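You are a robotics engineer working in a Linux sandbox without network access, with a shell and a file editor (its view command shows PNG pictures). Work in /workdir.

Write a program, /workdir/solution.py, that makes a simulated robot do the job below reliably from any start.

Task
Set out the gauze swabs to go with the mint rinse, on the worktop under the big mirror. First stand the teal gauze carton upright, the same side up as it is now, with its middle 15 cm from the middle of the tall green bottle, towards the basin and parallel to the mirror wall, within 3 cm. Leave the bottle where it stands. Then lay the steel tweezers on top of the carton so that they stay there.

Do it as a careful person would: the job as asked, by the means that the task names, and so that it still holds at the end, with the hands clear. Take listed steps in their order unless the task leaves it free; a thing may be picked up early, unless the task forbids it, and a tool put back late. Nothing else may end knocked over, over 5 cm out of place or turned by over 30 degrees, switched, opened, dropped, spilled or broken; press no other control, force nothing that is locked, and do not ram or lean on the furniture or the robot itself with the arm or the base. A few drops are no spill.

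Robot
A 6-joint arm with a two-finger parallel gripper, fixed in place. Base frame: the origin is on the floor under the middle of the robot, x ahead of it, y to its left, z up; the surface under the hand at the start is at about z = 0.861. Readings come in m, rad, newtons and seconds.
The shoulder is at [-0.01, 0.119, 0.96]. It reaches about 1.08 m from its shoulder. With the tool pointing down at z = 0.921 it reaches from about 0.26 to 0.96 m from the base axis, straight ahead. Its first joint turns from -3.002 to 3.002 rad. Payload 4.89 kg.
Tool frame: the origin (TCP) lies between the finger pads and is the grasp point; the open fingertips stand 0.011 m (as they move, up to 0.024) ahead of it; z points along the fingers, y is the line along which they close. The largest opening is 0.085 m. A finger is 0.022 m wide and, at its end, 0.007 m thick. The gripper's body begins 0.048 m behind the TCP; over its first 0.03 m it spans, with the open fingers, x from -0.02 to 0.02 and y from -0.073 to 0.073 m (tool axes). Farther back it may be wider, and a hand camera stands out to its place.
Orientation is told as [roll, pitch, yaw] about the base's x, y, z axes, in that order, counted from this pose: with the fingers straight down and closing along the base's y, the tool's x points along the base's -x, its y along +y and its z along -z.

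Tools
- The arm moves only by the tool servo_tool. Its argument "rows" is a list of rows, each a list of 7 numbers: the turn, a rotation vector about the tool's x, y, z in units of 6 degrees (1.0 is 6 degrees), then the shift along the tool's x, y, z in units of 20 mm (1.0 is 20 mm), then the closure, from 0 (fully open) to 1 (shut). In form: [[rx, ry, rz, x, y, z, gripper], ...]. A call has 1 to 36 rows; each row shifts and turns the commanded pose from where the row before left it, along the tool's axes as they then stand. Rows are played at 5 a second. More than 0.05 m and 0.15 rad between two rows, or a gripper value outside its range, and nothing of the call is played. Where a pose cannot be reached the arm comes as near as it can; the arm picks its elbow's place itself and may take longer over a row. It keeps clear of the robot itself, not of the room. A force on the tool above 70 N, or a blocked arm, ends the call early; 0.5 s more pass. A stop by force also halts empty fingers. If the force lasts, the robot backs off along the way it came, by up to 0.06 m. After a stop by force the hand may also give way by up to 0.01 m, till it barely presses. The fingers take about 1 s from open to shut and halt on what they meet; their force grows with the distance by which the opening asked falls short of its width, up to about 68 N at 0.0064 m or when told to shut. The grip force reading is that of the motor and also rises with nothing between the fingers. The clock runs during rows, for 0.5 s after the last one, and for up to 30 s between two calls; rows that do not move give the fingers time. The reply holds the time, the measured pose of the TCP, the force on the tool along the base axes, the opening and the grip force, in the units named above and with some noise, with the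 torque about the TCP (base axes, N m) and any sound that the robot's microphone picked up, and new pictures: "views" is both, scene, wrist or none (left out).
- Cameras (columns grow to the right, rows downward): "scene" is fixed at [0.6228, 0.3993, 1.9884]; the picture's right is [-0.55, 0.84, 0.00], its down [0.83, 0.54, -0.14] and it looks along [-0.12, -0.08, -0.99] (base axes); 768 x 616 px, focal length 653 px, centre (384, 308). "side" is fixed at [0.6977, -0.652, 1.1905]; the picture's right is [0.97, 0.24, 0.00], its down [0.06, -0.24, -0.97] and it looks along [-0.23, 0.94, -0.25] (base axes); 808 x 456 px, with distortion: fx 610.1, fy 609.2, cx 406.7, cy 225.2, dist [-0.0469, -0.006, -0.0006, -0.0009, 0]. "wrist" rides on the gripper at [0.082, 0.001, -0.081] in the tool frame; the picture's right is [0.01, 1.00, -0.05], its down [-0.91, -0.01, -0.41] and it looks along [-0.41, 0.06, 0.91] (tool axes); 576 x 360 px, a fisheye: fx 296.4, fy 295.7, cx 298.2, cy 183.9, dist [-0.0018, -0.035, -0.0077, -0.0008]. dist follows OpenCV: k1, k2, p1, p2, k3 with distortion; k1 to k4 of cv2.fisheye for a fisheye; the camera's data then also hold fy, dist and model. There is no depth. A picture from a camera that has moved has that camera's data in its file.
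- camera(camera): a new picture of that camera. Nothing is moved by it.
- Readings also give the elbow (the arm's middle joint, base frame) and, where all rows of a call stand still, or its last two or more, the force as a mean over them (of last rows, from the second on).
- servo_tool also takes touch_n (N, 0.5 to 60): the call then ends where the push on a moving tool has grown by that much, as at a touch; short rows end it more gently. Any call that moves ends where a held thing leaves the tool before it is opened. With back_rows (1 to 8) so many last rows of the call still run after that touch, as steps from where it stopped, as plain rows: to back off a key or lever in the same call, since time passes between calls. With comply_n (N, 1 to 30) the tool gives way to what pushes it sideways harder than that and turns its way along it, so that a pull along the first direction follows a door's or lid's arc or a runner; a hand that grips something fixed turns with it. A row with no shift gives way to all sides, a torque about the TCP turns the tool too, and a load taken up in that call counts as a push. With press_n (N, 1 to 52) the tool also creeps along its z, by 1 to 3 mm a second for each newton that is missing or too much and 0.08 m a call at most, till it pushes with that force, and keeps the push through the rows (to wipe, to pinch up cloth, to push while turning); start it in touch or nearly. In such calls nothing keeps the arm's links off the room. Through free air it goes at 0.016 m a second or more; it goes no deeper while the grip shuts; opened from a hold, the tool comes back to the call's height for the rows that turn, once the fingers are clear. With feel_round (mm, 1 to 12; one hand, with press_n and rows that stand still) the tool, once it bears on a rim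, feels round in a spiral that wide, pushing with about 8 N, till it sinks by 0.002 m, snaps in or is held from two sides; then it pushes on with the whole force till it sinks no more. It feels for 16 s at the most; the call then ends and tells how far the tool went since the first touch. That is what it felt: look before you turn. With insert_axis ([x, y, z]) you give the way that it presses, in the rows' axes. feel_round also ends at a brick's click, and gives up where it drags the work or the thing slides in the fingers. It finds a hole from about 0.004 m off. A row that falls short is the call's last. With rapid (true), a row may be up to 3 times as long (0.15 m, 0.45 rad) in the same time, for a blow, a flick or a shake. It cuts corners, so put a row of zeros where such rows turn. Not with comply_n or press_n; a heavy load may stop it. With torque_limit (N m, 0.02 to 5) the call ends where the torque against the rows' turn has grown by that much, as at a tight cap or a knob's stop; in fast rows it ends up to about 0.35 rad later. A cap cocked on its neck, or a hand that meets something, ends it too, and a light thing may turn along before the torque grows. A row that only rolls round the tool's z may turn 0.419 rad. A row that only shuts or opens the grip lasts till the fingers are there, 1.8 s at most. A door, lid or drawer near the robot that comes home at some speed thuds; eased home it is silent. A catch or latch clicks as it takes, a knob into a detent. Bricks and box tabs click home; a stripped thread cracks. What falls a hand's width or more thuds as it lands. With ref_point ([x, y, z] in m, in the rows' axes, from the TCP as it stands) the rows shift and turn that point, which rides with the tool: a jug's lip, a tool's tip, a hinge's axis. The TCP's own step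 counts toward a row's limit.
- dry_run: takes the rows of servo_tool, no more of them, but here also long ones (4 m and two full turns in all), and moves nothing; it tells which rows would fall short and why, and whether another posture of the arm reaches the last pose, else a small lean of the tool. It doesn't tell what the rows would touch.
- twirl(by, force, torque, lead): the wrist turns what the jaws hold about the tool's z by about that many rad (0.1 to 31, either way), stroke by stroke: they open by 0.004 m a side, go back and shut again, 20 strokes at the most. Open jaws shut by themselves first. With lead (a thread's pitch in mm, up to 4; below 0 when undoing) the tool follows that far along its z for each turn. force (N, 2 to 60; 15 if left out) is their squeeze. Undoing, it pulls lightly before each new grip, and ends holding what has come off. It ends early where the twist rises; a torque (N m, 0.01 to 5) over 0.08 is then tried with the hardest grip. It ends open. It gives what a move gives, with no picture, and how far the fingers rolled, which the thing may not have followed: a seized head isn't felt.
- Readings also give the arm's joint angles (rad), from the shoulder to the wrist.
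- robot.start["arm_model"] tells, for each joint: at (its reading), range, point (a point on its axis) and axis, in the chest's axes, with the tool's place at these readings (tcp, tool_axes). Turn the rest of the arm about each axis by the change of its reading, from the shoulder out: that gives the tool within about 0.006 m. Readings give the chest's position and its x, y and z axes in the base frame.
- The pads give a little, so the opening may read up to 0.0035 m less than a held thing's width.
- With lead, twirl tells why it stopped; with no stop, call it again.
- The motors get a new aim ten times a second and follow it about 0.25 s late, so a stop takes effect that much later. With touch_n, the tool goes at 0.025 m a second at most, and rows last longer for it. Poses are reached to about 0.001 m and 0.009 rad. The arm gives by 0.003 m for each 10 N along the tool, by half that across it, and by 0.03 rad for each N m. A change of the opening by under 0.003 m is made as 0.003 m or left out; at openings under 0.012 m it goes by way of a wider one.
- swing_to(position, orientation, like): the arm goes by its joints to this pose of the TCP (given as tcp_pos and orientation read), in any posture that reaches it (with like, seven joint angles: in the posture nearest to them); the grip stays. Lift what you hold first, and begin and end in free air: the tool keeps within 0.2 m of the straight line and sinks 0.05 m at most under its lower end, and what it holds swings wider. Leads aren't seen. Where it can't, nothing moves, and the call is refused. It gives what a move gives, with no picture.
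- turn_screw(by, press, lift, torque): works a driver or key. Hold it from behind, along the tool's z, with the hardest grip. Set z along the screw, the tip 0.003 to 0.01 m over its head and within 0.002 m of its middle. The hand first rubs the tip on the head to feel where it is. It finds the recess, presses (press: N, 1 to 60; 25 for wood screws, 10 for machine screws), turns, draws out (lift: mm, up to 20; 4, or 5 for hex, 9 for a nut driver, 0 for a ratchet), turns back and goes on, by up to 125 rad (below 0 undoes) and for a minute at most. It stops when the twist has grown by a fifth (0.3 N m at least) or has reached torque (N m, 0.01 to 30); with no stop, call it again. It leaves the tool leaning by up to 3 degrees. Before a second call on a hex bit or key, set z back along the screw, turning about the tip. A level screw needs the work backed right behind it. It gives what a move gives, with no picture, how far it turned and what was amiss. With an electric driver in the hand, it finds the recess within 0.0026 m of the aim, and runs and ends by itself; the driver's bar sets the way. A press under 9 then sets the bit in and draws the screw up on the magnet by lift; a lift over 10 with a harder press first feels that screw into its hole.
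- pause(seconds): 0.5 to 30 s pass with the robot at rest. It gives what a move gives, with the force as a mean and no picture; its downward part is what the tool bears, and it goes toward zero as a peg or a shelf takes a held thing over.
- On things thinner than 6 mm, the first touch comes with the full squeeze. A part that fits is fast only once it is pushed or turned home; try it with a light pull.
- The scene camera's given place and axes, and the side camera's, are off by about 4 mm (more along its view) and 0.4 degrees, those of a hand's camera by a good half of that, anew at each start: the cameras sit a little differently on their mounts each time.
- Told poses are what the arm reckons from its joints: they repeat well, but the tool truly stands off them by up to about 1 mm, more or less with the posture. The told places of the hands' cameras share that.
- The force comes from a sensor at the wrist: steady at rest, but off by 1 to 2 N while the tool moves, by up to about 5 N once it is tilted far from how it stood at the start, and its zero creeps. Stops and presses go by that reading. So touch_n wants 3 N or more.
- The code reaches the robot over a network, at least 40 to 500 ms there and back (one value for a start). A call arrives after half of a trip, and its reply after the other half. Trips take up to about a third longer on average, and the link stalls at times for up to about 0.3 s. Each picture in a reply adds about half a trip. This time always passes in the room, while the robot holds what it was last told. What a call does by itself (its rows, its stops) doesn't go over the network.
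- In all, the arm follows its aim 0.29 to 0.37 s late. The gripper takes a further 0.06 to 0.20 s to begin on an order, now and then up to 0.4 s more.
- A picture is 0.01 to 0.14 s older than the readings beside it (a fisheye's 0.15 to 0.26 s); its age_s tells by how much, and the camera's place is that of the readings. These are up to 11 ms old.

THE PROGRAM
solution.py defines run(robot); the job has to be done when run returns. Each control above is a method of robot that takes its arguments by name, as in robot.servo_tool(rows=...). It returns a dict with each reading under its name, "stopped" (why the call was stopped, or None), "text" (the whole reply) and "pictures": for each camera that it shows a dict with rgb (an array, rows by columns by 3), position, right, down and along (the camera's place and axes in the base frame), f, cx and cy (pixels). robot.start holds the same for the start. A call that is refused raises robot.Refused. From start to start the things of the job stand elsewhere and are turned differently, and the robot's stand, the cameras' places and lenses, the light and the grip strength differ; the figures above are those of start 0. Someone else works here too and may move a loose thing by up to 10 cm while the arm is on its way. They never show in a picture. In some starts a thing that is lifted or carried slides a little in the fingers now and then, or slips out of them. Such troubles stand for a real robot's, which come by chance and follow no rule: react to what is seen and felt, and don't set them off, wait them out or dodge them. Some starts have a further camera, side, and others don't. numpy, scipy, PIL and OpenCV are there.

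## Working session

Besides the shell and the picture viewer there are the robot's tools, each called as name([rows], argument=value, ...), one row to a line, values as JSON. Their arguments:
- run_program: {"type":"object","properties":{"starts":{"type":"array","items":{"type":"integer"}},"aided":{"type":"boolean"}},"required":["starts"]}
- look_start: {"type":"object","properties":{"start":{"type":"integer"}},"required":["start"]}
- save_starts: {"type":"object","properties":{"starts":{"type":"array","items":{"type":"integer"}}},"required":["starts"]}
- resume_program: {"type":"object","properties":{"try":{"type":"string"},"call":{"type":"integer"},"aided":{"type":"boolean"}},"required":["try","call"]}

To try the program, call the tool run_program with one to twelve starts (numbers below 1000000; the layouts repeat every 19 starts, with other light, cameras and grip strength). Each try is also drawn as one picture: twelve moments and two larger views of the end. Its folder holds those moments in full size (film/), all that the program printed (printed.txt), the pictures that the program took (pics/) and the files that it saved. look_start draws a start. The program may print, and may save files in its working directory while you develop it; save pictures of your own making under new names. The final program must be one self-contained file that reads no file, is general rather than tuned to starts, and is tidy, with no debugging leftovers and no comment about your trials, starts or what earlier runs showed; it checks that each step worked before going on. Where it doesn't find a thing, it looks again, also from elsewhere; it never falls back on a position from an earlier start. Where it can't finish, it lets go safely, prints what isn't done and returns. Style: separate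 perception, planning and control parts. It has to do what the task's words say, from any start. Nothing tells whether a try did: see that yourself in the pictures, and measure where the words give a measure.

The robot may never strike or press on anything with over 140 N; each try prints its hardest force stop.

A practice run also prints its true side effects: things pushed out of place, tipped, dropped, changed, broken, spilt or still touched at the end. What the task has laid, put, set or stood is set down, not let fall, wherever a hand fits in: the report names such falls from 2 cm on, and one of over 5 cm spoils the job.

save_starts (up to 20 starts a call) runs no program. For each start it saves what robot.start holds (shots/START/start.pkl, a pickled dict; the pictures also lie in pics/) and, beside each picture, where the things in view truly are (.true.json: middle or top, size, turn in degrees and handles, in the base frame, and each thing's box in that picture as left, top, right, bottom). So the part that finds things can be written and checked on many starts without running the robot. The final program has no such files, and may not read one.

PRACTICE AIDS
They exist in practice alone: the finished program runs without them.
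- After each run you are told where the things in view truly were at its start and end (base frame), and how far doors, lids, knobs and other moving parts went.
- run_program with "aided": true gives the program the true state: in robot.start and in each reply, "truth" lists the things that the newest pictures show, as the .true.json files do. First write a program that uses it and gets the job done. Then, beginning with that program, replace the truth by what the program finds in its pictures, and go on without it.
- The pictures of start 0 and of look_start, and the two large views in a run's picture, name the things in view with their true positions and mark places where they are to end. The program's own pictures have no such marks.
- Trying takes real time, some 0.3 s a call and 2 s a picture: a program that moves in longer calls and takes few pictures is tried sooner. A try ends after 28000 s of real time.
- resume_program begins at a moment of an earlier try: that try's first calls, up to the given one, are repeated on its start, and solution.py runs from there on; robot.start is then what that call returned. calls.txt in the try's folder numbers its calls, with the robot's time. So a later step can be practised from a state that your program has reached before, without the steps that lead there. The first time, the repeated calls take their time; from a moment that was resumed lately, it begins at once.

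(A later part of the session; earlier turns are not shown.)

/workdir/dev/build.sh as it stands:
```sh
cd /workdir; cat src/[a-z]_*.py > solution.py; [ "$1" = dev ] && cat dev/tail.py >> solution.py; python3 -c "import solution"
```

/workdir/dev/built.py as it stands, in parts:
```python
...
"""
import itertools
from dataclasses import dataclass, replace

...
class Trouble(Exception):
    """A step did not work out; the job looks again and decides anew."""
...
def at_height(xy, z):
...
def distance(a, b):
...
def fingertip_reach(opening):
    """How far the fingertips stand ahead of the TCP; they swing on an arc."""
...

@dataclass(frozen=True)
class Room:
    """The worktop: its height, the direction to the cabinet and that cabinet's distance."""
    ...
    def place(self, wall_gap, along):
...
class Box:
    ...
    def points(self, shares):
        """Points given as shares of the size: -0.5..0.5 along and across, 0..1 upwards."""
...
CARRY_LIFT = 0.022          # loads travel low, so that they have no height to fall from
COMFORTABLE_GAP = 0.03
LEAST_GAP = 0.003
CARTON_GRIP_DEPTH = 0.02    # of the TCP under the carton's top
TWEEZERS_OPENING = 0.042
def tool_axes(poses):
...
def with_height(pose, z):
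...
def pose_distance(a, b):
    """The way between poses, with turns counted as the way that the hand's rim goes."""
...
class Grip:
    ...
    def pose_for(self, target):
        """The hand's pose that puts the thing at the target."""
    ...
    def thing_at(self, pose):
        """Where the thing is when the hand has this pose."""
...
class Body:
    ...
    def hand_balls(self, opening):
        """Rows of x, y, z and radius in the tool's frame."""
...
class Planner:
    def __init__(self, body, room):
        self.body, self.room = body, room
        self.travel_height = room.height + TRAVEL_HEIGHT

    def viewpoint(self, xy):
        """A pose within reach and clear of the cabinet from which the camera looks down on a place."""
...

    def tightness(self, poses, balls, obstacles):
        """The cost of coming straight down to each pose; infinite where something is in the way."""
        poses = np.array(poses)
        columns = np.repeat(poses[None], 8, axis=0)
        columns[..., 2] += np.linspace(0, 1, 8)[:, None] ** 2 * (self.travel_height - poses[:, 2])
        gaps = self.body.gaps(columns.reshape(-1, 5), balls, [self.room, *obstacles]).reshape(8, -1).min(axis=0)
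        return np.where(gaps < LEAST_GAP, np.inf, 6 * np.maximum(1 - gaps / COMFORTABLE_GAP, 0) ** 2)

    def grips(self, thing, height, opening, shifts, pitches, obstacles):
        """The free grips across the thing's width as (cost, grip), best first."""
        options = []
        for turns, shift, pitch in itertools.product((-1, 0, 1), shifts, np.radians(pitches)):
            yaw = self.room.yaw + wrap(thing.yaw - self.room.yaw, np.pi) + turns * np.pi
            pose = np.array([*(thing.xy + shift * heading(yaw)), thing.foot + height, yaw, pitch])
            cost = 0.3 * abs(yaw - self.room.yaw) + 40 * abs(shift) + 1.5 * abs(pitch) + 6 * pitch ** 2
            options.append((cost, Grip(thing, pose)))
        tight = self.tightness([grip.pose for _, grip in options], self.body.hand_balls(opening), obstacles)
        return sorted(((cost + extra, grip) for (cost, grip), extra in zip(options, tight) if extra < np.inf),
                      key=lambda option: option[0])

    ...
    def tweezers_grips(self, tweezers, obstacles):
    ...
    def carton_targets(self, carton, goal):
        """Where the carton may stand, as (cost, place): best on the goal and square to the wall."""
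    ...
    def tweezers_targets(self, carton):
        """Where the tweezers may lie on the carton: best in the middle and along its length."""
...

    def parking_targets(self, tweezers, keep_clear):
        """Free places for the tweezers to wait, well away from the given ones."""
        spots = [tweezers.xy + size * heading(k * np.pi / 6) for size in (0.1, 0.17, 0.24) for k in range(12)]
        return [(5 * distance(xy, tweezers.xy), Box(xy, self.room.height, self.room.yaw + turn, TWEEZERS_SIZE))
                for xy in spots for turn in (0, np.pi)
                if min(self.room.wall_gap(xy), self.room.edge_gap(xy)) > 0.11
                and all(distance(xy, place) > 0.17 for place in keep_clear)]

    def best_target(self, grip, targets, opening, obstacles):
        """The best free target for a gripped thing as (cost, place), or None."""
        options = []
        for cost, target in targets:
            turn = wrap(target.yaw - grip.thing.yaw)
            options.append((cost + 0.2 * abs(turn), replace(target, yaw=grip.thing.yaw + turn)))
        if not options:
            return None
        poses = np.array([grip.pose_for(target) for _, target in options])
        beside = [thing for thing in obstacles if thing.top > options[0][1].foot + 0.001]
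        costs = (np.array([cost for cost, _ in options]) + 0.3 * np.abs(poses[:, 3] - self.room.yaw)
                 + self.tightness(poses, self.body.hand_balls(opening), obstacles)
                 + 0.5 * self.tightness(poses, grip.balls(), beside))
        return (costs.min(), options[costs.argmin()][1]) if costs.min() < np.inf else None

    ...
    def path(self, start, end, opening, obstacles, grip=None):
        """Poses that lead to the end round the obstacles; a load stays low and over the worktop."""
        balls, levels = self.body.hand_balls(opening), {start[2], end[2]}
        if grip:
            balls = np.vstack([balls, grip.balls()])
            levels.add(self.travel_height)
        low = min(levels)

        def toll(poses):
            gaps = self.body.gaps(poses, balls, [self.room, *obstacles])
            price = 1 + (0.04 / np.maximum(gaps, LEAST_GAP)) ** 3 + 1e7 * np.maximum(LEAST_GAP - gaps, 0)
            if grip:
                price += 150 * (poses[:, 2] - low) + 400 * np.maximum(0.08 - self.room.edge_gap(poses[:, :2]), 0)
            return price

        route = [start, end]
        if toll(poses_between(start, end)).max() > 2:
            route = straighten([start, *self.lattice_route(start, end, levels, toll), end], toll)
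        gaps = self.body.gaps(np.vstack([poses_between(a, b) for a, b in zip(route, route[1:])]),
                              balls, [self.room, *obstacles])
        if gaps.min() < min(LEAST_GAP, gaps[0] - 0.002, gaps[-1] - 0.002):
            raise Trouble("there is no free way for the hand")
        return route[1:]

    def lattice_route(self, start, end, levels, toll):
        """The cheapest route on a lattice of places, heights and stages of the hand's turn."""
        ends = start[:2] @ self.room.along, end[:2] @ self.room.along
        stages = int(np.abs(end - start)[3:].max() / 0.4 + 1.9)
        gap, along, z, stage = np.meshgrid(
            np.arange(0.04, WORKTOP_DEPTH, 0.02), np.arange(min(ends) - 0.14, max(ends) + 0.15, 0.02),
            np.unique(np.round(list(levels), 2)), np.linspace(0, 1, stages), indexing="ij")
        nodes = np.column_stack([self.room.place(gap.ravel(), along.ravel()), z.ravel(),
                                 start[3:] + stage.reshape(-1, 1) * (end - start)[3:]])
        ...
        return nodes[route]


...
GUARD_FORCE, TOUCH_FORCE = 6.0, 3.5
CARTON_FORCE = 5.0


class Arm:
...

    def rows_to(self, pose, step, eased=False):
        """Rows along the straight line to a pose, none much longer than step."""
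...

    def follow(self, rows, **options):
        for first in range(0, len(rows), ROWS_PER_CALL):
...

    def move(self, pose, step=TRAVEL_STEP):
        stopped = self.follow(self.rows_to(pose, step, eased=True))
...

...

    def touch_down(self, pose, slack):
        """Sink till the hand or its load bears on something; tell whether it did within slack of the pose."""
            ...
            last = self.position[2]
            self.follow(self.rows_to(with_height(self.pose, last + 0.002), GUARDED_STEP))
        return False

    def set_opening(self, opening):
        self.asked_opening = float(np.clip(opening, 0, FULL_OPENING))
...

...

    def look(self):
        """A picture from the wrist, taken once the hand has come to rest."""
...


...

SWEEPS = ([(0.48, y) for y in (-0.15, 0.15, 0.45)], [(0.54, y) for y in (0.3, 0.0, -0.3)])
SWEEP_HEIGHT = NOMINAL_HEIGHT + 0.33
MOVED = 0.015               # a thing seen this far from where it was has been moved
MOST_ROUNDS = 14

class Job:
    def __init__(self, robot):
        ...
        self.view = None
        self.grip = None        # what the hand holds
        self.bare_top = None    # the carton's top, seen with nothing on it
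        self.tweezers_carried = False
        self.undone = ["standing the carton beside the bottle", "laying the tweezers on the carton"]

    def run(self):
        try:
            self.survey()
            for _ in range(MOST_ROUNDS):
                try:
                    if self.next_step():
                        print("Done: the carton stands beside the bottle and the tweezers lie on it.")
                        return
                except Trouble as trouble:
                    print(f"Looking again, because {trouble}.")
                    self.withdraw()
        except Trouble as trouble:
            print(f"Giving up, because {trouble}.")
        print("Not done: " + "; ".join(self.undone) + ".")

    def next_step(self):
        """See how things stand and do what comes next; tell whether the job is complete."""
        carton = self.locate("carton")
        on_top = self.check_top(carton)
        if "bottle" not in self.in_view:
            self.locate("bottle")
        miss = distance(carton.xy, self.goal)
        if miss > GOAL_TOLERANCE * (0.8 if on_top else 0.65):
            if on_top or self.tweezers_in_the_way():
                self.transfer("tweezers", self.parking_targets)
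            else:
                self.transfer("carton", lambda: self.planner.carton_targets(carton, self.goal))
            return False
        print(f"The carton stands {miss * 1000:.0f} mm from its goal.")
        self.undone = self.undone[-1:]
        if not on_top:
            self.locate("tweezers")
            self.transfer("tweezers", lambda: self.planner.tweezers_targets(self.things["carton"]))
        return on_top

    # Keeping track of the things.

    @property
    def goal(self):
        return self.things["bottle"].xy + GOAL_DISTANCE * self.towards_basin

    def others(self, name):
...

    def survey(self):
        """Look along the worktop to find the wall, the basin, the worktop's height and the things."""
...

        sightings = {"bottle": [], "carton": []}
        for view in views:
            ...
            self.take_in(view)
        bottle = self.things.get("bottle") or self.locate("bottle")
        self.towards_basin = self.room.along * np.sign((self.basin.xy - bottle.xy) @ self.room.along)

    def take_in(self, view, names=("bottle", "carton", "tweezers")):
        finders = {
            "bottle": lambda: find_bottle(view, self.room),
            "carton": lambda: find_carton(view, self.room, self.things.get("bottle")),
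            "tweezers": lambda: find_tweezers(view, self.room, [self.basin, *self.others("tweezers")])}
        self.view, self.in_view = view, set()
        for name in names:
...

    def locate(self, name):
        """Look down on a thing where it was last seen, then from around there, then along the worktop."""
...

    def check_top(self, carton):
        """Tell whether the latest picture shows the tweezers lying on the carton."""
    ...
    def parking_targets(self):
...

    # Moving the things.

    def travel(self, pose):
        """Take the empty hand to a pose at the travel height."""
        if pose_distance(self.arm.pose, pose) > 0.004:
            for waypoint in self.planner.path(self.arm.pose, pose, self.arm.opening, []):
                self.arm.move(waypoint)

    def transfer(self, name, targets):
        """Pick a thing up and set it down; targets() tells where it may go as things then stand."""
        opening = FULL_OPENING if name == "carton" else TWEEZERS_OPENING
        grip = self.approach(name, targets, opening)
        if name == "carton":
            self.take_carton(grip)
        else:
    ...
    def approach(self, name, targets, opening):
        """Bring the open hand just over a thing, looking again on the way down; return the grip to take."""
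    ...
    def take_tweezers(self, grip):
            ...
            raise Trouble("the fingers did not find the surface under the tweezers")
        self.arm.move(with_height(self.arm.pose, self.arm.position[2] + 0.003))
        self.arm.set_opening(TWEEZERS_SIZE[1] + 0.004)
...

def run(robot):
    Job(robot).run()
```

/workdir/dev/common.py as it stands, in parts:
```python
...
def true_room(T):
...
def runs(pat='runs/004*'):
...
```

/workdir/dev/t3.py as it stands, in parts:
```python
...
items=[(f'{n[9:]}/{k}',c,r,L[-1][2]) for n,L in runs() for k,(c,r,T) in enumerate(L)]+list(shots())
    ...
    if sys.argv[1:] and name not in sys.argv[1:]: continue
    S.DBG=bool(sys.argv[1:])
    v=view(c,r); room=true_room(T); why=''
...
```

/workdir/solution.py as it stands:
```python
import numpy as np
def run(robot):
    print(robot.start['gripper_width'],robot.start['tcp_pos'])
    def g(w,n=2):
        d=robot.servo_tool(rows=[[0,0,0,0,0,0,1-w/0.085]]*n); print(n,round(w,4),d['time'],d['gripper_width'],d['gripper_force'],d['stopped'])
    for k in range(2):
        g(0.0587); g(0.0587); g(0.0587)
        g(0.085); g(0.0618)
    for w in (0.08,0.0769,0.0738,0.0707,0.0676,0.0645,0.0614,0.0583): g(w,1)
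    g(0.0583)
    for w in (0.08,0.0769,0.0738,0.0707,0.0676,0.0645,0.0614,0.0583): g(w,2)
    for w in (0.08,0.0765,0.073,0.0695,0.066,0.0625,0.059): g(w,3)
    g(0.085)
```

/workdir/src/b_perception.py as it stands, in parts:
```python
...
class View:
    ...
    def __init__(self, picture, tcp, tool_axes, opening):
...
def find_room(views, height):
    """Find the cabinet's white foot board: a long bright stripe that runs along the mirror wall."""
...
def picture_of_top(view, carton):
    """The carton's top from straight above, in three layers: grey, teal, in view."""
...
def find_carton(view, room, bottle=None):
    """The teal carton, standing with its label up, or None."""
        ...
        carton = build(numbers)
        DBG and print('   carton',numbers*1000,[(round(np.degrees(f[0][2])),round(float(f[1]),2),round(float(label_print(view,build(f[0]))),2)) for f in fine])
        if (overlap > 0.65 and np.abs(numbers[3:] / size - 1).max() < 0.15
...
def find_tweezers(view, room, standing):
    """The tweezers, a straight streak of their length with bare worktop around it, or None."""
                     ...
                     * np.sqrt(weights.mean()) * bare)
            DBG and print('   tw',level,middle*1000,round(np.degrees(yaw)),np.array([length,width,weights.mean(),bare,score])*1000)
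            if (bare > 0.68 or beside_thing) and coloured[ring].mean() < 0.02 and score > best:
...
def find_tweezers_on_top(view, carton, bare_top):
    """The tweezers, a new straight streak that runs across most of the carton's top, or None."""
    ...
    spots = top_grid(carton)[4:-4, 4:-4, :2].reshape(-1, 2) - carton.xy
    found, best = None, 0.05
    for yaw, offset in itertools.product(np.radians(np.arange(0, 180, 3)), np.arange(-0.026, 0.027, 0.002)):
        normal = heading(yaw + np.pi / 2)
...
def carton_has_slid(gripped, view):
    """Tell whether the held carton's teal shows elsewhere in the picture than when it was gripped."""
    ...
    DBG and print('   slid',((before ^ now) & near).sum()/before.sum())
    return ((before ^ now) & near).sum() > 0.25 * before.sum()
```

View /workdir/dev/a.png

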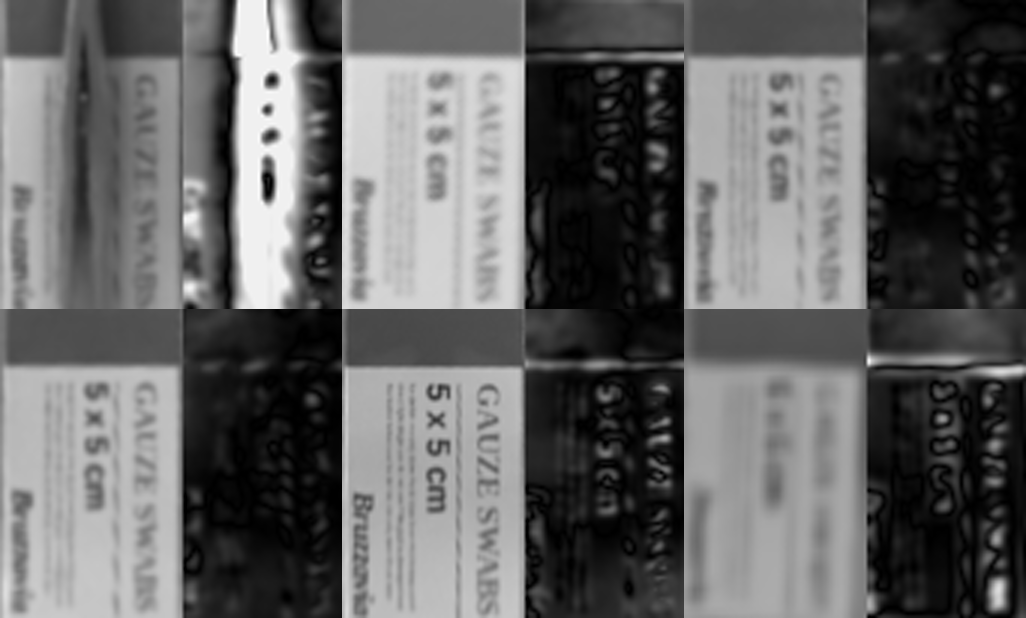

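```bash
cd /workdir && cat > dev/sub.py <<'E'
def sub(f,a,b):
    s=open(f).read(); assert s.count(a)==1,(f,a,s.count(a)); open(f,'w').write(s.replace(a,b))
def between(f,a,b,new):
    s=open(f).read(); i=s.index(a); j=s.index(b,i); open(f,'w').write(s[:i]+new+s[j:])
H,P,L,C,J=['src/'+x+'.py' for x in ('a_head','b_perception','c_planning','d_control','e_job')]
E
python3 - <<'E'
import sys; sys.path.insert(0,'dev')
from sub import *
sub(P,"found, best = None, 0.05\n","found, best = None, 0.1\n")
sub(P,"> 0.25 * before.sum()","> 0.15 * before.sum()")

# planning
sub(L,'''@dataclass(frozen=True)
class Grip:''','''def first_leg(route):
    """The part of a route to go before the next look, such that whole legs remain."""
    gone = np.cumsum([0] + [pose_distance(a, b) for a, b in zip(route, route[1:])])
    length = gone[-1] - LEG_LENGTH * max(0, np.ceil(gone[-1] / LEG_LENGTH - 1.3))
    end = np.array([np.interp(length, gone, values) for values in np.transpose(route)])
    return [pose for pose, way in zip(route, gone) if 0 < way < length] + [end]


def taller(obstacles, thing):
    """The obstacles that rise above a thing's foot, which leaves out what it lies on."""
    return [obstacle for obstacle in obstacles if obstacle.top > thing.foot + 0.005]


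@dataclass(frozen=True)
class Grip:''')
sub(L,"COMFORTABLE_GAP = 0.03\n","LEG_LENGTH = 0.16           # how far a load travels between two looks\nCOMFORTABLE_GAP = 0.03\n")
sub(L,'''    def __init__(self, body, room):
        self.body, self.room = body, room
''','''    def __init__(self, body, room, basin):
        self.body, self.room, self.basin = body, room, basin
''')
sub(L,'''    def tightness(self''','''    def free_spots(self, near, keep_clear):
        """Open places on the worktop as (cost, place): near one place and well away from some others."""
        spots = self.room.place(*np.meshgrid((0.16, 0.23, 0.30, 0.37), np.arange(-0.3, 0.65, 0.05))).reshape(-1, 2)
        options = []
        for xy in spots[self.basin.gap(at_height(spots, self.room.height)) > BASIN_SURROUND]:
            space = min([distance(xy, place) for place in keep_clear] + [0.25])
            if space > 0.15:
                options.append((5 * distance(xy, near) + 20 * (0.25 - space), xy))
        return sorted(options, key=lambda option: option[0])

    def tightness(self''')
sub(L,"CARTON_GRIP_DEPTH =","BASIN_SURROUND = 0.25       # the clutter round the basin is given this much room\nCARTON_GRIP_DEPTH =")
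sub(L,'''        tight = self.tightness([grip.pose for _, grip in options], self.body.hand_balls(opening), obstacles)
''','''        tight = self.tightness([grip.pose for _, grip in options], self.body.hand_balls(opening),
                               taller(obstacles, thing))
''')
between(L,"    def parking_targets","    def best_target",'''    def parking_targets(self, thing, keep_clear):
        """Where a thing that is in the way may wait."""
        return [(cost, Box(xy, self.room.height, self.room.yaw + turn, thing.size))
                for cost, xy in self.free_spots(thing.xy, keep_clear)[:12] for turn in (0, np.pi)]

''')
between(L,"        beside = [thing for thing in obstacles","        return (costs.min()",'''        beside = taller(obstacles, options[0][1])
        costs = (np.array([cost for cost, _ in options]) + 0.3 * np.abs(poses[:, 3] - self.room.yaw)
                 + self.tightness(poses, self.body.hand_balls(opening), beside)
                 + 0.5 * self.tightness(poses, grip.balls(), beside))
''')
sub(L,'''        """Poses that lead to the end round the obstacles; a load stays low and over the worktop."""
        balls, levels = self.body.hand_balls(opening), {start[2], end[2]}
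        if grip:
            balls = np.vstack([balls, grip.balls()])
            levels.add(self.travel_height)
''','''        """Poses from start to end that lead round the obstacles; a load stays low and over the worktop."""
        balls = self.body.hand_balls(opening)
        levels = [end[2]] + [start[2]] * int(abs(start[2] - end[2]) > 0.005)
        if grip:
            balls = np.vstack([balls, grip.balls()])
            levels.append(self.travel_height)
''')
sub(L,"        return route[1:]\n","        return route\n")
sub(L,"np.unique(np.round(list(levels), 2))","np.unique(levels)")
sub(L,'''self.lattice_route(start, end, levels, toll), end]''','''self.lattice_route(start, end, levels, toll)[1:-1], end]''')

# control
between(C,"    def rows_to","    def follow",'''    def rows_to(self, poses, step, eased=False):
        """Rows along the straight lines through the poses, none much longer than step."""
        rows, position, axes = [], self.position, self.axes
        for start, end in zip([self.pose, *poses], poses):
            steps = max(distance(end[:3], start[:3]) / step, distance(end[3:], start[3:]) / 0.12)
            shares = np.linspace(0, 1, int(steps * (1.5 if eased else 1.0)) + 2)[1:]
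            for share in shares ** 2 * (3 - 2 * shares) if eased else shares:
                aim = start + share * (end - start)
                turn = Rotation.from_matrix(axes.T @ tool_axes(aim)).as_rotvec()
                rows.append([*(turn / ROW_TURN), *((aim[:3] - position) @ axes / ROW_SHIFT)])
                position, axes = aim[:3], tool_axes(aim)
        return rows

''')
between(C,"    def move(","    def touch_down",'''    def move(self, *poses, step=TRAVEL_STEP):
        stopped = self.follow(self.rows_to(poses, step, eased=True))
        if stopped or pose_distance(self.pose, poses[-1]) > 0.012:
            raise Trouble(f"a move fell short ({stopped or 'out of reach'})")

    def rise(self, by, step=TRAVEL_STEP):
        self.move(with_height(self.pose, self.position[2] + by), step=step)

    def feel_to(self, pose, step, force):
        """Go slowly towards a pose; tell whether the hand met something on the way."""
        return bool(self.follow(self.rows_to([pose], step), touch_n=force))

''')
sub(C,"            self.follow(self.rows_to(with_height(self.pose, last + 0.002), GUARDED_STEP))\n","            self.follow(self.rows_to([with_height(self.pose, last + 0.002)], GUARDED_STEP))\n")
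between(C,"    def set_opening","    def look",'''    def rest(self):
        self.play(np.zeros((2, 6)))

    def set_opening(self, opening):
        self.asked_opening = float(np.clip(opening, 0, FULL_OPENING))
        self.rest()
        if self.reading["stopped"] or self.grip_force > HOLDING_FORCE:
            self.rest()     # the fingers may not have settled yet

    def squeeze(self, width, force):
        """Close in small steps on a soft thing of about this width; tell whether it is held."""
        for opening in np.arange(width + 0.003, width - 0.013, -SQUEEZE_STEP):
            self.set_opening(opening)
            if self.grip_force >= force:
                return True
        return False

''')
sub(C,"CARTON_FORCE = 5.0\n","CARTON_FORCE, HOLDING_FORCE = 5.0, 1.5\nSQUEEZE_STEP = 0.0032\n")

# job
sub(J,"MOST_ROUNDS = 14","MOST_ROUNDS = 20")
between(J,"    def run(self):","    # Keeping track",'''    def run(self):
        try:
            self.survey()
            for _ in range(MOST_ROUNDS):
                try:
                    if self.next_step():
                        print("Done: the carton stands beside the bottle and the tweezers lie on it.")
                        return
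                except Trouble as trouble:
                    print(f"Looking again, because {trouble}.")
                    self.withdraw()
        except Exception as error:
            print(f"Giving up, because {error}.")
            with contextlib.suppress(Trouble):
                self.withdraw()
        print("Not done: " + "; ".join(STEPS[self.steps_done:]) + ".")

    def next_step(self):
        """See how things stand and do what comes next; tell whether the job is complete."""
        carton = self.locate("carton")
        on_top = self.check_top(carton)
        if "bottle" not in self.in_view:
            self.locate("bottle")
        miss = distance(carton.xy, self.goal)
        self.steps_done = int(miss < GOAL_TOLERANCE * (0.8 if on_top else 0.65))
        if not self.steps_done:
            if on_top or self.tweezers_in_the_way():
                self.park("tweezers")
            else:
                self.transfer("carton", lambda: self.planner.carton_targets(carton, self.goal))
            return False
        print(f"The carton stands {miss * 1000:.0f} mm from its goal.")
        if on_top and distance(self.things["tweezers"].xy, carton.xy) < carton.size[1] / 3:
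            return True
        tweezers = self.things["tweezers"] if on_top else self.locate("tweezers")
        if self.shut_in(tweezers, self.things["carton"]):
            self.park("carton")
        else:
            self.transfer("tweezers", lambda: self.planner.tweezers_targets(self.things["carton"]))
        return False

''')
sub(J,'''        self.undone = ["standing the carton beside the bottle", "laying the tweezers on the carton"]
''','''        self.steps_done = 0
''')
sub(J,"SWEEPS = (",'STEPS = ("standing the carton beside the bottle", "laying the tweezers on the carton")\nSWEEPS = (')
between(J,'''        sightings = {"bottle"''','''        bottle = self.things.get("bottle") or''','''        self.settle_on(self.room, views)
        height = self.feel_worktop()
        self.settle_on(find_room(views, height) or replace(self.room, height=height), [*views, self.view])
''')
sub(J,'''    def take_in(self, view, names=("bottle", "carton", "tweezers")):
''','''    def settle_on(self, room, views):
        self.room, self.planner, self.things = room, Planner(self.body, room, self.basin), {}
        for view in views:
            self.take_in(view)

    def feel_worktop(self):
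        """Touch an open place of the worktop with the fingertips; return its height."""
        self.arm.set_opening(TWEEZERS_OPENING)
        reach, tried = fingertip_reach(TWEEZERS_OPENING), []
        for _ in range(4):
            spots = self.planner.free_spots(self.arm.position[:2], [thing.xy for thing in self.things.values()] + tried)
            if not spots:
                break
            over = self.planner.viewpoint(spots[0][1])
            self.travel(over)
            self.take_in(self.arm.look())
            if all(distance(over[:2], thing.xy) > 0.14 for thing in self.things.values()):
                self.arm.move(with_height(over, self.room.height + reach + 0.08))
                touched = self.arm.touch_down(with_height(over, self.room.height + reach), 0.02)
                height = self.arm.position[2] - reach
                self.arm.move(over)
                if touched and abs(height - self.room.height) < 0.02:
                    return height
                tried.append(over[:2])
        return self.room.height

    def take_in(self, view, names=("bottle", "carton", "tweezers")):
''')
sub(J,'''            "tweezers": lambda: find_tweezers(view, self.room, [self.basin, *self.others("tweezers")])}
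''','''            "tweezers": lambda: (find_tweezers(view, self.room, [self.basin, *self.others("tweezers")])
                                 or self.tweezers_on_top())}
''')
between(J,"    def check_top","    # Moving the things",'''    def tweezers_on_top(self):
        """The tweezers, if the latest picture shows them on the carton."""
        if self.tweezers_carried and "carton" in self.in_view:
            return find_tweezers_on_top(self.view, self.things["carton"], self.bare_top)
        return None

    def shut_in(self, tweezers, carton):
        """Tell whether it is the carton that leaves the hand no room at the tweezers."""
        bottle = self.things["bottle"]
        return (not self.planner.tweezers_grips(tweezers, [bottle, carton])
                and bool(self.planner.tweezers_grips(tweezers, [bottle])))

    def tweezers_in_the_way(self):
        """Tell whether the carton, at its goal, would stand on the tweezers or shut them in."""
        tweezers = self.things.get("tweezers") or self.locate("tweezers")
        placed = Box(self.goal, self.room.height, self.room.yaw, self.things["carton"].size)
        spine = tweezers.points([(share, 0, 0.5) for share in np.linspace(-0.5, 0.5, 11)])
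        return placed.gap(spine).min() < 0.018 or self.shut_in(tweezers, placed)

''')
sub(J,'''        on_top = self.check_top(carton)
''','''        on_top = "tweezers" in self.in_view and self.things["tweezers"].foot > carton.foot
        if not self.tweezers_carried:
            self.bare_top = picture_of_top(self.view, carton)
''')
sub(J,'''            for waypoint in self.planner.path(self.arm.pose, pose, self.arm.opening, []):
                self.arm.move(waypoint)
''','''            self.arm.move(*self.planner.path(self.arm.pose, pose, self.arm.opening, [])[1:])

    def park(self, name):
        """Put a thing that is in the way aside."""
        self.transfer(name, lambda: self.planner.parking_targets(
            self.things[name], [self.goal] + [thing.xy for thing in self.others(name)]))
''')
between(J,"        self.arm.move(with_height(self.arm.pose, self.arm.position[2] + 0.003))","def run(robot)",'''        self.arm.rise(0.003)
        self.arm.set_opening(TWEEZERS_SIZE[1] + 0.004)
        self.arm.set_opening(0.002)
        if not (0.005 < self.arm.opening < TWEEZERS_SIZE[1] + 0.004 and self.arm.grip_force > HOLDING_FORCE):
            raise Trouble("the fingers did not close on the tweezers")
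        self.grip = Grip(grip.thing, self.arm.pose)
        self.tweezers_carried = True

    def carry(self, name, targets, opening):
        """Carry the held thing over its target in short legs, looking after each; return that target."""
        held_opening = self.arm.opening
        gripped = self.arm.look() if name == "carton" else None
        self.arm.rise(CARRY_LIFT, CARRY_STEP / 2)
        for _ in range(20):
            grip = Grip(self.grip.thing_at(self.arm.pose), self.arm.pose)
            self.things[name] = grip.thing
            self.take_in(self.arm.look(), [key for key in ("bottle", "carton", "tweezers") if key != name])
            if abs(self.arm.opening - held_opening) > 0.004 or self.arm.grip_force < HOLDING_FORCE:
                raise Trouble(f"the {name} slipped from the fingers")
            if gripped and carton_has_slid(gripped, self.view):
                raise Trouble("the carton slid in the fingers")
            choice = self.planner.best_target(grip, targets(), opening, self.others(name))
            if choice is None:
                raise Trouble(f"there is no room to set the {name} down")
            target = choice[1]
            over = grip.pose_for(replace(target, foot=target.foot + CARRY_LIFT))
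            if pose_distance(self.arm.pose, over) < 0.012:
                self.arm.move(over, step=CARRY_STEP / 2)
                return target
            route = self.planner.path(self.arm.pose, over, self.arm.opening, self.others(name), grip)
            self.arm.move(*first_leg(route), step=CARRY_STEP)
        raise Trouble(f"the {name} did not get to the target")

    def let_go(self):
        """Open the fingers and lift the hand clear."""
        self.grip = None
        self.arm.set_opening(self.arm.opening + 0.028)
        if self.planner:
            self.arm.move(with_height(self.arm.pose, self.planner.travel_height), step=CARRY_STEP * 1.5)

    def withdraw(self):
        """Set down whatever is still held, where it is, and let go."""
        if self.grip:
            load = self.grip.thing_at(self.arm.pose)
            self.things[self.held] = replace(load, foot=self.room.height)
            self.arm.rest()
            if self.arm.grip_force > HOLDING_FORCE and self.arm.opening > 0.005:
                self.arm.touch_down(self.grip.pose_for(self.things[self.held]), 0.007)
        self.let_go()


''')
sub(J,"        self.grip = None        # what the hand holds\n","        self.held = None        # the name of the thing that is being moved\n        self.grip = None        # how the hand holds it\n")
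sub(J,'''        grip = self.approach(name, targets, opening)
''','''        grip = self.approach(name, targets, opening)
        self.held = name
''')
sub(H,"import itertools\n","import contextlib\nimport itertools\n")
E
cat > dev/tail.py <<'E'


# ---- development wrapper ----
import pickle, time, traceback, builtins
def run(robot):
    global print, DBG
    np.set_printoptions(precision=3, suppress=True, linewidth=200)
    LOG=open('log.txt','w')
    def log(*a): builtins.print(*a,file=LOG,flush=True)
    def print(*a):
        log('>>>',*a)
        if str(a[0]).startswith('Giving'): log(traceback.format_exc())
        if not str(a[0]).startswith(('  ','The carton stands')): builtins.print(str(a[0])[:90])
    L=[]; T={}
    def up(d):
        tr=d.get('truth') or []
        for t in (tr['things'] if isinstance(tr,dict) else tr): T[t['name']]=dict(t,at=d.get('time'))
    up(robot.start)
    play=Arm.play
    def p2(self,rows,**o):
        r=play(self,rows,**o); d=self.reading; up(d)
        if 'views' in o: L.append((d['pictures']['wrist'],{k:v for k,v in d.items() if k!='pictures'},dict(T)))
        log(f"  t{d['time']} n{len(rows)} {list(o.values()) or ''} {self.pose} F{d['ft_force']} a{self.asked_opening:.4f} w{self.opening} g{self.grip_force}",(r or '').replace('stopped in row','ST').replace('the force on the tool changed by as much as was asked','touch').split(';')[0],[l for l in d['text'].split('\n') if 'sound' in l or 'heard' in l] or '')
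        return r
    Arm.play=p2
    ti=Job.take_in
    def t2(self,view,*a):
        ti(self,view,*a); s=f'LOOK {len(L)-1}'
        for n,k in (('bottle','mint rinse bottle'),('carton','gauze box'),('tweezers','tweezers')):
            if n in self.in_view: s+=f" | {n[0]} {self.things[n].xy} {np.degrees(getattr(self.things[n],'yaw',0)):.0f}"+('^' if self.things[n].foot>self.room.height else '')
            else: s+=f' | {n[0]} -'
            if k in T and T[k]['at']==self.arm.reading['time']: s+=f" ({T[k]['centre']} {T[k]['yaw']} {T[k]['tilt']})"
        log(s)
    Job.take_in=t2
    DBG=True
    job=Job(robot)
    try: job.run()
    finally:
        log(job.room,job.towards_basin,T.get('mirror worktop',{}).get('top')); pickle.dump(L,open('data.pkl','wb'))
E
sed -i "s/DBG and print('   carton'/DBG==2 and print('   carton'/; s/DBG and print('   tw'/DBG==2 and print('   tw'/" src/b_perception.py; sed -i 's/S.DBG=bool(sys.argv\[1:\])/S.DBG=2*bool(sys.argv[1:])/' dev/t3.py
bash dev/build.sh dev
```

```text
(no output)
```

run_program(starts=[13,6,2,4], aided=true)

```text
start 13: the program ran to its end; ended at 210 s after 104 calls; force stops 0; side effects: none; picture: runs/007_start13/film.png
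truly, at the start (base frame, m): gauze box middle [0.753, 0.463, 0.894], turned 5.0 degrees; mirror worktop top [0.646, 0.215, 0.864], turned 5.0 degrees; tweezers middle [0.874, -0.139, 0.868], turned 46.0 degrees; mint rinse bottle middle [0.692, 0.105, 0.959], turned 5.0 degrees
truly, at the end (base frame, m): gauze box middle [0.706, -0.049, 0.894], turned 5.0 degrees; mirror worktop top [0.646, 0.215, 0.864], turned 5.0 degrees; tweezers middle [0.709, -0.05, 0.928], turned 5.0 degrees; mint rinse bottle middle [0.692, 0.105, 0.959], turned 5.0 degrees; eugenol dropper bottle middle [1.041, -0.1, 1.193], turned -85.0 degrees; glass cabinet right door middle [0.975, -0.287, 1.029], slid to 0.0 (shut 0.0, open 0.72); bur stand middle [1.048, -0.18, 1.176], turned -85.0 degrees; mask box middle [1.065, -0.148, 0.957], turned -85.0 degrees; bond dropper bottle middle [1.054, -0.26, 1.193], turned -85.0 degrees; sensor lead middle [0.65, -0.384, 0.867]; putty catalyst tub middle [1.074, 0.074, 0.954], turned -46.0 degrees; x-ray sensor middle [0.658, -0.389, 0.867], turned 56.0 degrees
truly, parts that move: glass cabinet left door slides from 0 (shut) to 720 (open) mm: 0 at the start, 0 to 0 on the way, 0 at the end; glass cabinet right door slides from 0 (shut) to 720 (open) mm: 0 at the start, 0 to 0 on the way, 0 at the end
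Looking again, because the carton slid in the fingers.
Done: the carton stands beside the bottle and the tweezers lie on it.

start 6: the program ran to its end; ended at 338 s after 163 calls; force stops 0; side effects: none; picture: runs/007_start6/film.png
truly, at the start (base frame, m): gauze box middle [0.418, 0.626, 0.884], turned 5.0 degrees; mirror worktop top [0.628, 0.276, 0.854], turned 5.0 degrees; tweezers middle [0.757, 0.031, 0.858], turned 97.0 degrees
truly, at the end (base frame, m): gauze box middle [0.842, -0.013, 0.884], turned 4.0 degrees; mirror worktop top [0.628, 0.276, 0.854], turned 5.0 degrees; tweezers middle [0.827, -0.012, 0.918], turned 4.0 degrees; mint rinse bottle middle [0.829, 0.135, 0.949], turned 5.0 degrees; eugenol dropper bottle middle [1.024, -0.038, 1.183], turned -85.0 degrees; bur stand middle [1.03, -0.117, 1.167], turned -85.0 degrees; glass cabinet right door middle [0.958, -0.225, 1.019], slid to 0.0 (shut 0.0, open 0.72); putty catalyst tub middle [1.033, 0.094, 0.945], turned -85.0 degrees; mask box middle [1.048, -0.086, 0.947], turned -85.0 degrees; bond dropper bottle middle [1.037, -0.197, 1.183], turned -85.0 degrees; primer dropper bottle middle [1.042, -0.257, 1.183], turned -85.0 degrees; x-ray sensor middle [0.624, -0.286, 0.858], turned 5.0 degrees; sensor lead middle [0.62, -0.29, 0.857]; putty base tub middle [1.064, -0.285, 0.945], turned -85.0 degrees; putty base tub middle [1.013, 0.333, 0.945], turned -85.0 degrees
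truly, parts that move: glass cabinet right door slides from 0 (shut) to 720 (open) mm: 0 at the start, 0 to 0 on the way, 0 at the end; corner cabinet second drawer slides from 0 (shut) to 360 (open) mm: 0 at the start, 0 to 0 on the way, 0 at the end; corner cabinet top drawer slides from 0 (shut) to 360 (open) mm: 0 at the start, 0 to 0 on the way, 0 at the end; mirror cabinet top drawer slides from 0 (shut) to 360 (open) mm: 0 at the start, 0 to 0 on the way, 0 at the end; glass cabinet left door slides from 0 (shut) to 720 (open) mm: 0 at the start, 0 to 0 on the way, 0 at the end; mirror cabinet second drawer slides from 0 (shut) to 360 (open) mm: 0 at the start, 0 to 0 on the way, 0 at the end
Looking again, because the carton slid in the fingers.
Looking again, because a move fell short (stopped in row 7: the held thing left the tool; 
Done: the carton stands beside the bottle and the tweezers lie on it.

start 2: the program ran to its end; ended at 187 s after 108 calls; force stops 0; side effects: none; picture: runs/007_start2/film.png
truly, at the start (base frame, m): gauze box middle [0.488, 0.439, 0.883], turned 7.0 degrees; mirror worktop top [0.618, 0.31, 0.853], turned 7.0 degrees; tweezers middle [0.55, 0.175, 0.857], turned 32.0 degrees; sensor lead middle [0.618, -0.279, 0.856]; x-ray sensor middle [0.617, -0.285, 0.857], turned -8.0 degrees
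truly, at the end (base frame, m): gauze box middle [0.635, 0.326, 0.883], turned 7.0 degrees; mirror worktop top [0.618, 0.31, 0.853], turned 7.0 degrees; tweezers middle [0.641, 0.325, 0.917], turned 8.0 degrees; mint rinse bottle middle [0.615, 0.474, 0.948], turned 7.0 degrees; glove box middle [0.966, 0.507, 1.179], turned -83.0 degrees; putty base tub middle [1.001, 0.381, 0.944], turned -83.0 degrees; glass cabinet left door middle [0.849, 0.679, 1.018], slid to 0.0 (shut 0.0, open 0.72); polishing paste tub middle [0.986, 0.51, 0.929], turned -83.0 degrees
truly, parts that move: glass cabinet left door slides from 0 (shut) to 720 (open) mm: 0 at the start, 0 to 0 on the way, 0 at the end
Looking again, because things are no longer where they were.
Looking again, because a move fell short (stopped in row 6: the held thing left the tool; 
Done: the carton stands beside the bottle and the tweezers lie on it.

start 4: the program ran to its end; ended at 239 s after 122 calls; force stops 0; side effects: none; picture: runs/007_start4/film.png
truly, at the start (base frame, m): gauze box middle [0.804, 0.372, 0.895], turned 4.0 degrees; mirror worktop top [0.639, 0.208, 0.865], turned 4.0 degrees; tweezers middle [0.628, -0.143, 0.869], turned -67.0 degrees; mint rinse bottle middle [0.73, 0.27, 0.96], turned 4.0 degrees; mirror cabinet top drawer middle [0.593, 0.178, 0.719], slid to 0.0 (shut 0.0, open 0.36)
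truly, at the end (base frame, m): gauze box middle [0.741, 0.114, 0.895], turned 4.0 degrees; mirror worktop top [0.639, 0.208, 0.865], turned 4.0 degrees; tweezers middle [0.743, 0.114, 0.934], turned 3.0 degrees; mint rinse bottle middle [0.73, 0.27, 0.96], turned 4.0 degrees; putty base tub middle [0.988, 0.22, 0.956], turned -121.0 degrees; putty catalyst tub middle [1.042, 0.059, 0.956], turned -106.0 degrees; eugenol dropper bottle middle [1.032, -0.11, 1.194], turned -86.0 degrees; glove box middle [0.996, 0.389, 1.191], turned -86.0 degrees; mirror cabinet top drawer middle [0.593, 0.178, 0.719], slid to 0.0 (shut 0.0, open 0.36); polishing paste tub middle [1.016, 0.391, 0.941], turned -86.0 degrees; bur stand middle [1.038, -0.189, 1.178], turned -86.0 degrees; mask box middle [1.055, -0.158, 0.958], turned -86.0 degrees
truly, parts that move: mirror cabinet top drawer slides from 0 (shut) to 360 (open) mm: 0 at the start, 0 to 0 on the way, 0 at the end; mirror cabinet second drawer slides from 0 (shut) to 360 (open) mm: 0 at the start, 0 to 0 on the way, 0 at the end; hygiene trolley top drawer slides from 0 (shut) to 310 (open) mm: 0 at the start, 0 to 0 on the way, 0 at the end; corner cabinet top drawer slides from 0 (shut) to 360 (open) mm: 0 at the start, 0 to 0 on the way, 0 at the end; hygiene trolley fourth drawer slides from 0 (shut) to 310 (open) mm: 0 at the start, 0 to 0 on the way, 0 at the end; glass cabinet left door slides from 0 (shut) to 720 (open) mm: 0 at the start, 0 to 0 on the way, 0 at the end; corner cabinet second drawer slides from 0 (shut) to 360 (open) mm: 0 at the start, 0 to 0 on the way, 0 at the end; glass cabinet right door slides from 0 (shut) to 720 (open) mm: 0 at the start, 0 to 0 on the way, 0 at the end
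Looking again, because the fingers did not close on the tweezers.
Looking again, because a move fell short (stopped in row 12: the held thing left the tool;
Done: the carton stands beside the bottle and the tweezers lie on it.
```

```bash
cd /workdir && for s in 6 2 4; do echo == $s; grep -B7 -A5 '>>> Looking' runs/007_start$s/log.txt | grep -v "'wrist'" | tr -s ' ' | cut -c1-230; tail -1 runs/007_start$s/log.txt; done; tail -1 runs/007_start13/log.txt; grep -h ' top ' runs/007*/log.txt | tr -s ' ' | tr '\n' ' '
```

```text
== 6
LOOK 20 | b - ([0.829, 0.135, 0.949] 5.0 0) | c - ([0.73, 0.092, 0.906] 5.0 0) | t - ([0.61, 0.046, 0.858] 4.0 0)
>>> slid 0.003457674002359354
 t174.2 n13 [ 0.835 -0.013 0.917 0.075 -0.134] F[-0.4, 0.2, -0.4] a0.0561 w0.0588 g12.8 
LOOK 21 | b [0.829 0.137] 0 ([0.829, 0.135, 0.949] 5.0 0) | c - ([0.812, -0.015, 0.885] 4.0 0) | t - ([0.61, 0.046, 0.858] 4.0 0)
>>> slid 1.0038652453413621
>>> Looking again, because the carton slid in the fingers.
 t177.2 n2 [ 0.835 -0.013 0.917 0.075 -0.136] F[-0.6, -0.1, -0.3] a0.0561 w0.0588 g13.2 
 t178.4 n4 [3.5] [ 0.836 -0.013 0.917 0.075 -0.138] F[-0.2, 0.0, 0.8] a0.0561 w0.0588 g13.3 ST 2: touch 
 t179.8 n20 [3.5] [ 0.835 -0.013 0.917 0.075 -0.138] F[-0.4, 0.0, 0.9] a0.0561 w0.0588 g13.4 ST 3: touch 
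 t180.9 n1 [ 0.835 -0.013 0.919 0.075 -0.136] F[-0.2, 0.4, -0.3] a0.0561 w0.0588 g13.3 
 t182.5 n21 [3.5] [ 0.835 -0.013 0.918 0.075 -0.131] F[0.6, 0.3, 0.7] a0.0561 w0.0588 g12.8 ST 4: touch 
--
 t258.7 n2 [ 0.608 0.052 0.879 0.061 -0.007] F[-0.3, -0.2, 0.1] a0.0210 w0.0212 g0.0 
 t260.4 n2 [ 0.608 0.052 0.879 0.061 -0.005] F[-0.3, -0.3, 0.3] a0.0020 w0.0168 g56.9 
 t261.6 n2 [ 0.608 0.052 0.879 0.061 -0.005] F[-0.5, -0.2, 0.2] a0.0020 w0.0168 g57.7 
 t263.3 n4 [ 0.608 0.052 0.901 0.061 -0.007] F[-0.4, -0.3, -0.3] a0.0020 w0.0168 g58.0 
LOOK 32 | b - ([0.829, 0.135, 0.949] 5.0 0) | c - ([0.842, -0.013, 0.884] 4.0 0) | t - ([0.61, 0.052, 0.88] 3.0 0)
 t267.1 n7 [ 0.645 -0.02 0.901 0.002 -0.002] F[-0.1, 0.0, 0.6] a0.0020 w0.002 g0.1 ST 7: the held thing left the tool 
>>> Looking again, because a move fell short (stopped in row 7: the held thing left the tool; the commanded pose is now the measured one).
 t268.4 n2 [ 0.645 -0.02 0.901 0.002 -0.002] F[-0.1, 0.0, 0.2] a0.0020 w0.002 g0.0 
 t270.2 n2 [ 0.645 -0.02 0.901 0.002 -0.002] F[-0.1, -0.1, 0.3] a0.0300 w0.03 g0.1 
 t273.3 n11 [ 0.645 -0.02 1.104 0.002 -0.002] F[-0.2, -0.3, 0.0] a0.0300 w0.03 g0.0 
 t275.4 n6 [ 0.792 -0.022 1.104 0.079 0. ] F[-0.4, -0.2, 1.0] a0.0300 w0.03 g0.1 
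Room(height=np.float64(0.85415), yaw=0.0767944870877505, wall=0.9090000000000003) [ 0.077 -0.997] [0.628, 0.276, 0.854]
== 2
 t50.8 n2 [ 0.612 0.473 1.104 0.117 -0.004] F[0.0, 0.3, -0.4] a0.0850 w0.0852 g0.0 
 t52.4 n5 [ 0.483 0.437 1.104 0.126 -0.001] F[0.8, 0.4, -0.5] a0.0850 w0.0852 g0.1 
LOOK 6 | b [0.612 0.472] 0 ([0.615, 0.474, 0.948] 7.0 0) | c [0.483 0.438] 7 ([0.488, 0.439, 0.883] 7.0 0) | t [0.543 0.179] -151 ([0.55, 0.175, 0.857] 32.0 0)
 t55.9 n6 [0.482 0.438 0.953 0.126 0.005] F[0.0, 0.3, -0.1] a0.0850 w0.0852 g0.1 
LOOK 7 | b - ([0.615, 0.474, 0.948] 7.0 0) | c [0.502 0.374] 6 ([0.504, 0.377, 0.883] 5.0 0) | t [0.547 0.184] -151 ([0.55, 0.175, 0.857] 32.0 0)
>>> Looking again, because things are no longer where they were.
 t59.0 n2 [0.482 0.438 0.953 0.126 0.004] F[0.1, 0.4, -0.2] a0.0850 w0.0852 g0.0 
 t61.3 n8 [0.482 0.438 1.103 0.126 0.004] F[-0.1, 0.8, -0.5] a0.0850 w0.0852 g0.0 
 t62.5 n3 [0.502 0.374 1.104 0.126 0. ] F[0.7, 0.8, 0.1] a0.0850 w0.0852 g0.0 
LOOK 8 | b [0.612 0.473] 0 ([0.615, 0.474, 0.948] 7.0 0) | c [0.498 0.376] 5 ([0.504, 0.377, 0.883] 5.0 0) | t [0.544 0.179] -150 ([0.55, 0.175, 0.857] 32.0 0)
--
 t128.2 n4 [ 0.543 0.173 0.901 0.562 -0.002] F[-0.2, -0.1, -0.5] a0.0020 w0.0168 g32.6 
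LOOK 18 | b - ([0.615, 0.474, 0.948] 7.0 0) | c - ([0.634, 0.326, 0.883] 7.0 0) | t - ([0.549, 0.177, 0.879] 32.0 1)
 t130.6 n4 [0.574 0.204 0.92 0.419 0. ] F[0.4, 0.0, 0.1] a0.0020 w0.0168 g32.6 
LOOK 19 | b - ([0.615, 0.474, 0.948] 7.0 0) | c - ([0.634, 0.326, 0.883] 7.0 0) | t - ([0.581, 0.206, 0.899] 24.0 0)
 t134.0 n13 [0.618 0.252 0.947 0.213 0. ] F[0.0, -0.3, 0.1] a0.0020 w0.0028 g0.0 ST 6: the held thing left the tool 
>>> Looking again, because a move fell short (stopped in row 6: the held thing left the tool; the commanded pose is now the measured one).
 t135.1 n2 [ 0.618 0.252 0.947 0.213 -0.002] F[-0.1, -0.5, -0.1] a0.0020 w0.0028 g0.0 
 t136.5 n2 [ 0.618 0.252 0.947 0.213 -0.002] F[-0.1, -0.4, -0.2] a0.0308 w0.0308 g0.1 
 t138.7 n8 [0.618 0.252 1.103 0.213 0.002] F[-0.3, 0.0, -1.5] a0.0308 w0.0308 g0.0 
 t139.9 n3 [ 0.629 0.325 1.104 0.126 -0.003] F[-0.6, -0.4, 0.5] a0.0308 w0.0308 g0.0 
Room(height=np.float64(0.8533499999999999), yaw=0.12217304763960307, wall=0.9040000000000002) [ 0.122 -0.993] [0.618, 0.31, 0.853]
== 4
 t124.5 n7 [3.5] [ 0.628 -0.135 0.906 -1.169 0. ] F[-0.4, 0.0, -0.2] a0.0420 w0.0422 g0.0 
 t128.2 n21 [3.5] [ 0.629 -0.135 0.887 -1.177 0. ] F[-0.4, -0.5, 0.3] a0.0420 w0.0422 g0.0 ST 16: touch 
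 t129.2 n1 [ 0.629 -0.135 0.889 -1.177 0. ] F[-0.3, -0.4, -0.2] a0.0420 w0.0422 g0.1 
 t130.5 n9 [3.5] [ 0.629 -0.135 0.887 -1.177 0. ] F[-0.1, -0.4, 0.3] a0.0420 w0.0422 g0.1 ST 4: touch 
 t131.5 n1 [ 0.629 -0.135 0.89 -1.177 0. ] F[-0.2, -0.6, -0.1] a0.0420 w0.0422 g0.1 
 t133.0 n2 [ 0.629 -0.135 0.89 -1.177 0. ] F[-0.3, -0.3, -0.1] a0.0210 w0.0215 g0.2 
 t134.5 n2 [ 0.629 -0.135 0.89 -1.177 0. ] F[-0.2, -0.3, -0.2] a0.0020 w0.0013 g0.0 
>>> Looking again, because the fingers did not close on the tweezers.
 t136.3 n2 [ 0.629 -0.135 0.89 -1.177 0. ] F[-0.2, -0.6, -0.2] a0.0293 w0.029 g0.1 
 t139.4 n12 [ 0.628 -0.135 1.115 -1.177 0. ] F[0.1, -0.4, -0.3] a0.0293 w0.029 g0.1 
 t143.4 n16 [0.741 0.117 1.115 0.071 0.002] F[-0.3, -0.5, -0.1] a0.0293 w0.029 g0.2 
LOOK 18 | b [0.731 0.272] 0 ([0.73, 0.27, 0.96] 4.0 0) | c [0.739 0.114] 4 ([0.741, 0.114, 0.895] 4.0 0) | t [ 0.676 -0.097] 113 ([0.673, -0.107, 0.869] -65.0 0)
--
 t171.8 n2 [ 0.675 -0.1 0.89 -1.138 -0.004] F[0.1, -0.3, -0.2] a0.0210 w0.0211 g0.1 
 t173.6 n2 [ 0.675 -0.1 0.89 -1.138 -0.004] F[-0.2, -0.3, 0.2] a0.0020 w0.0168 g76.6 
 t174.7 n2 [ 0.675 -0.1 0.89 -1.138 -0.004] F[0.2, -0.3, 0.3] a0.0020 w0.0168 g76.5 
 t176.2 n4 [ 0.675 -0.1 0.912 -1.138 -0.004] F[-0.1, -0.3, -0.5] a0.0020 w0.0168 g76.6 
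LOOK 22 | b - ([0.73, 0.27, 0.96] 4.0 0) | c - ([0.741, 0.114, 0.895] 4.0 0) | t - ([0.678, -0.105, 0.891] -65.0 0)
 t180.7 n12 [ 0.725 -0. 0.912 -0.18 0. ] F[-0.3, -0.4, 0.1] a0.0020 w0.002 g0.1 ST 12: the held thing left the tool 
>>> Looking again, because a move fell short (stopped in row 12: the held thing left the tool; the commanded pose is now the measured one).
 t181.8 n2 [ 0.725 -0. 0.912 -0.182 0. ] F[-0.1, -0.6, 0.3] a0.0020 w0.002 g0.0 
 t183.4 n2 [ 0.725 -0. 0.912 -0.182 0. ] F[-0.1, -0.5, 0.1] a0.0300 w0.03 g0.2 
 t186.3 n11 [ 0.725 0. 1.115 -0.181 -0.002] F[-0.1, -0.5, 0.0] a0.0300 w0.03 g0.0 
 t188.1 n5 [0.741 0.115 1.115 0.063 0. ] F[-0.3, -0.6, 0.1] a0.0300 w0.03 g0.0 
Room(height=np.float64(0.86515), yaw=0.06632251157578452, wall=0.9180000000000003) [ 0.066 -0.998] [0.639, 0.208, 0.865]
Room(height=np.float64(0.86385), yaw=0.08377580409572781, wall=0.9250000000000003) [ 0.084 -0.996] [0.646, 0.215, 0.864]
>>> top 0.21656334 >>> top 0.19921319 >>> top 0.2526617 >>> top 0.1 >>> top 0.1 >>> top 0.1 >>> top 0.1 >>> top 0.1 >>> top 0.1 >>> top 0.1 >>> top 0.24503542 
```

```bash
cd /workdir && cat > dev/t8.py <<'E'
from common import *
np.set_printoptions(precision=1,suppress=True)
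for n,L in runs(sys.argv[1]):
    room=true_room(L[-1][2]); prev=0
    for k,(c,r,T) in enumerate(L):
        held=r['gripper_force']>2 and r['gripper_width']>0.04
        if held:
            v=view(c,r); ca=S.find_carton(v,room,None); t=T['gauze box']
            if not prev: print(n,k,ca and (1000*(ca.xy-t['centre'][:2]),round(np.degrees(ca.yaw)-t['yaw'],1),1000*np.array(ca.size)))
        prev=held
E
python3 dev/t8.py 'runs/007*'
python3 - <<'E'
import sys; sys.path.insert(0,'dev')
from sub import *
sub(J,"        self.arm.rise(0.003)\n","        self.arm.rise(0.003)\n        self.arm.look()\n")
E
bash dev/build.sh dev
```

```text
007_start13 7 None
007_start13 14 None
007_start2 11 None
007_start4 7 None
007_start6 15 None
007_start6 25 None
```

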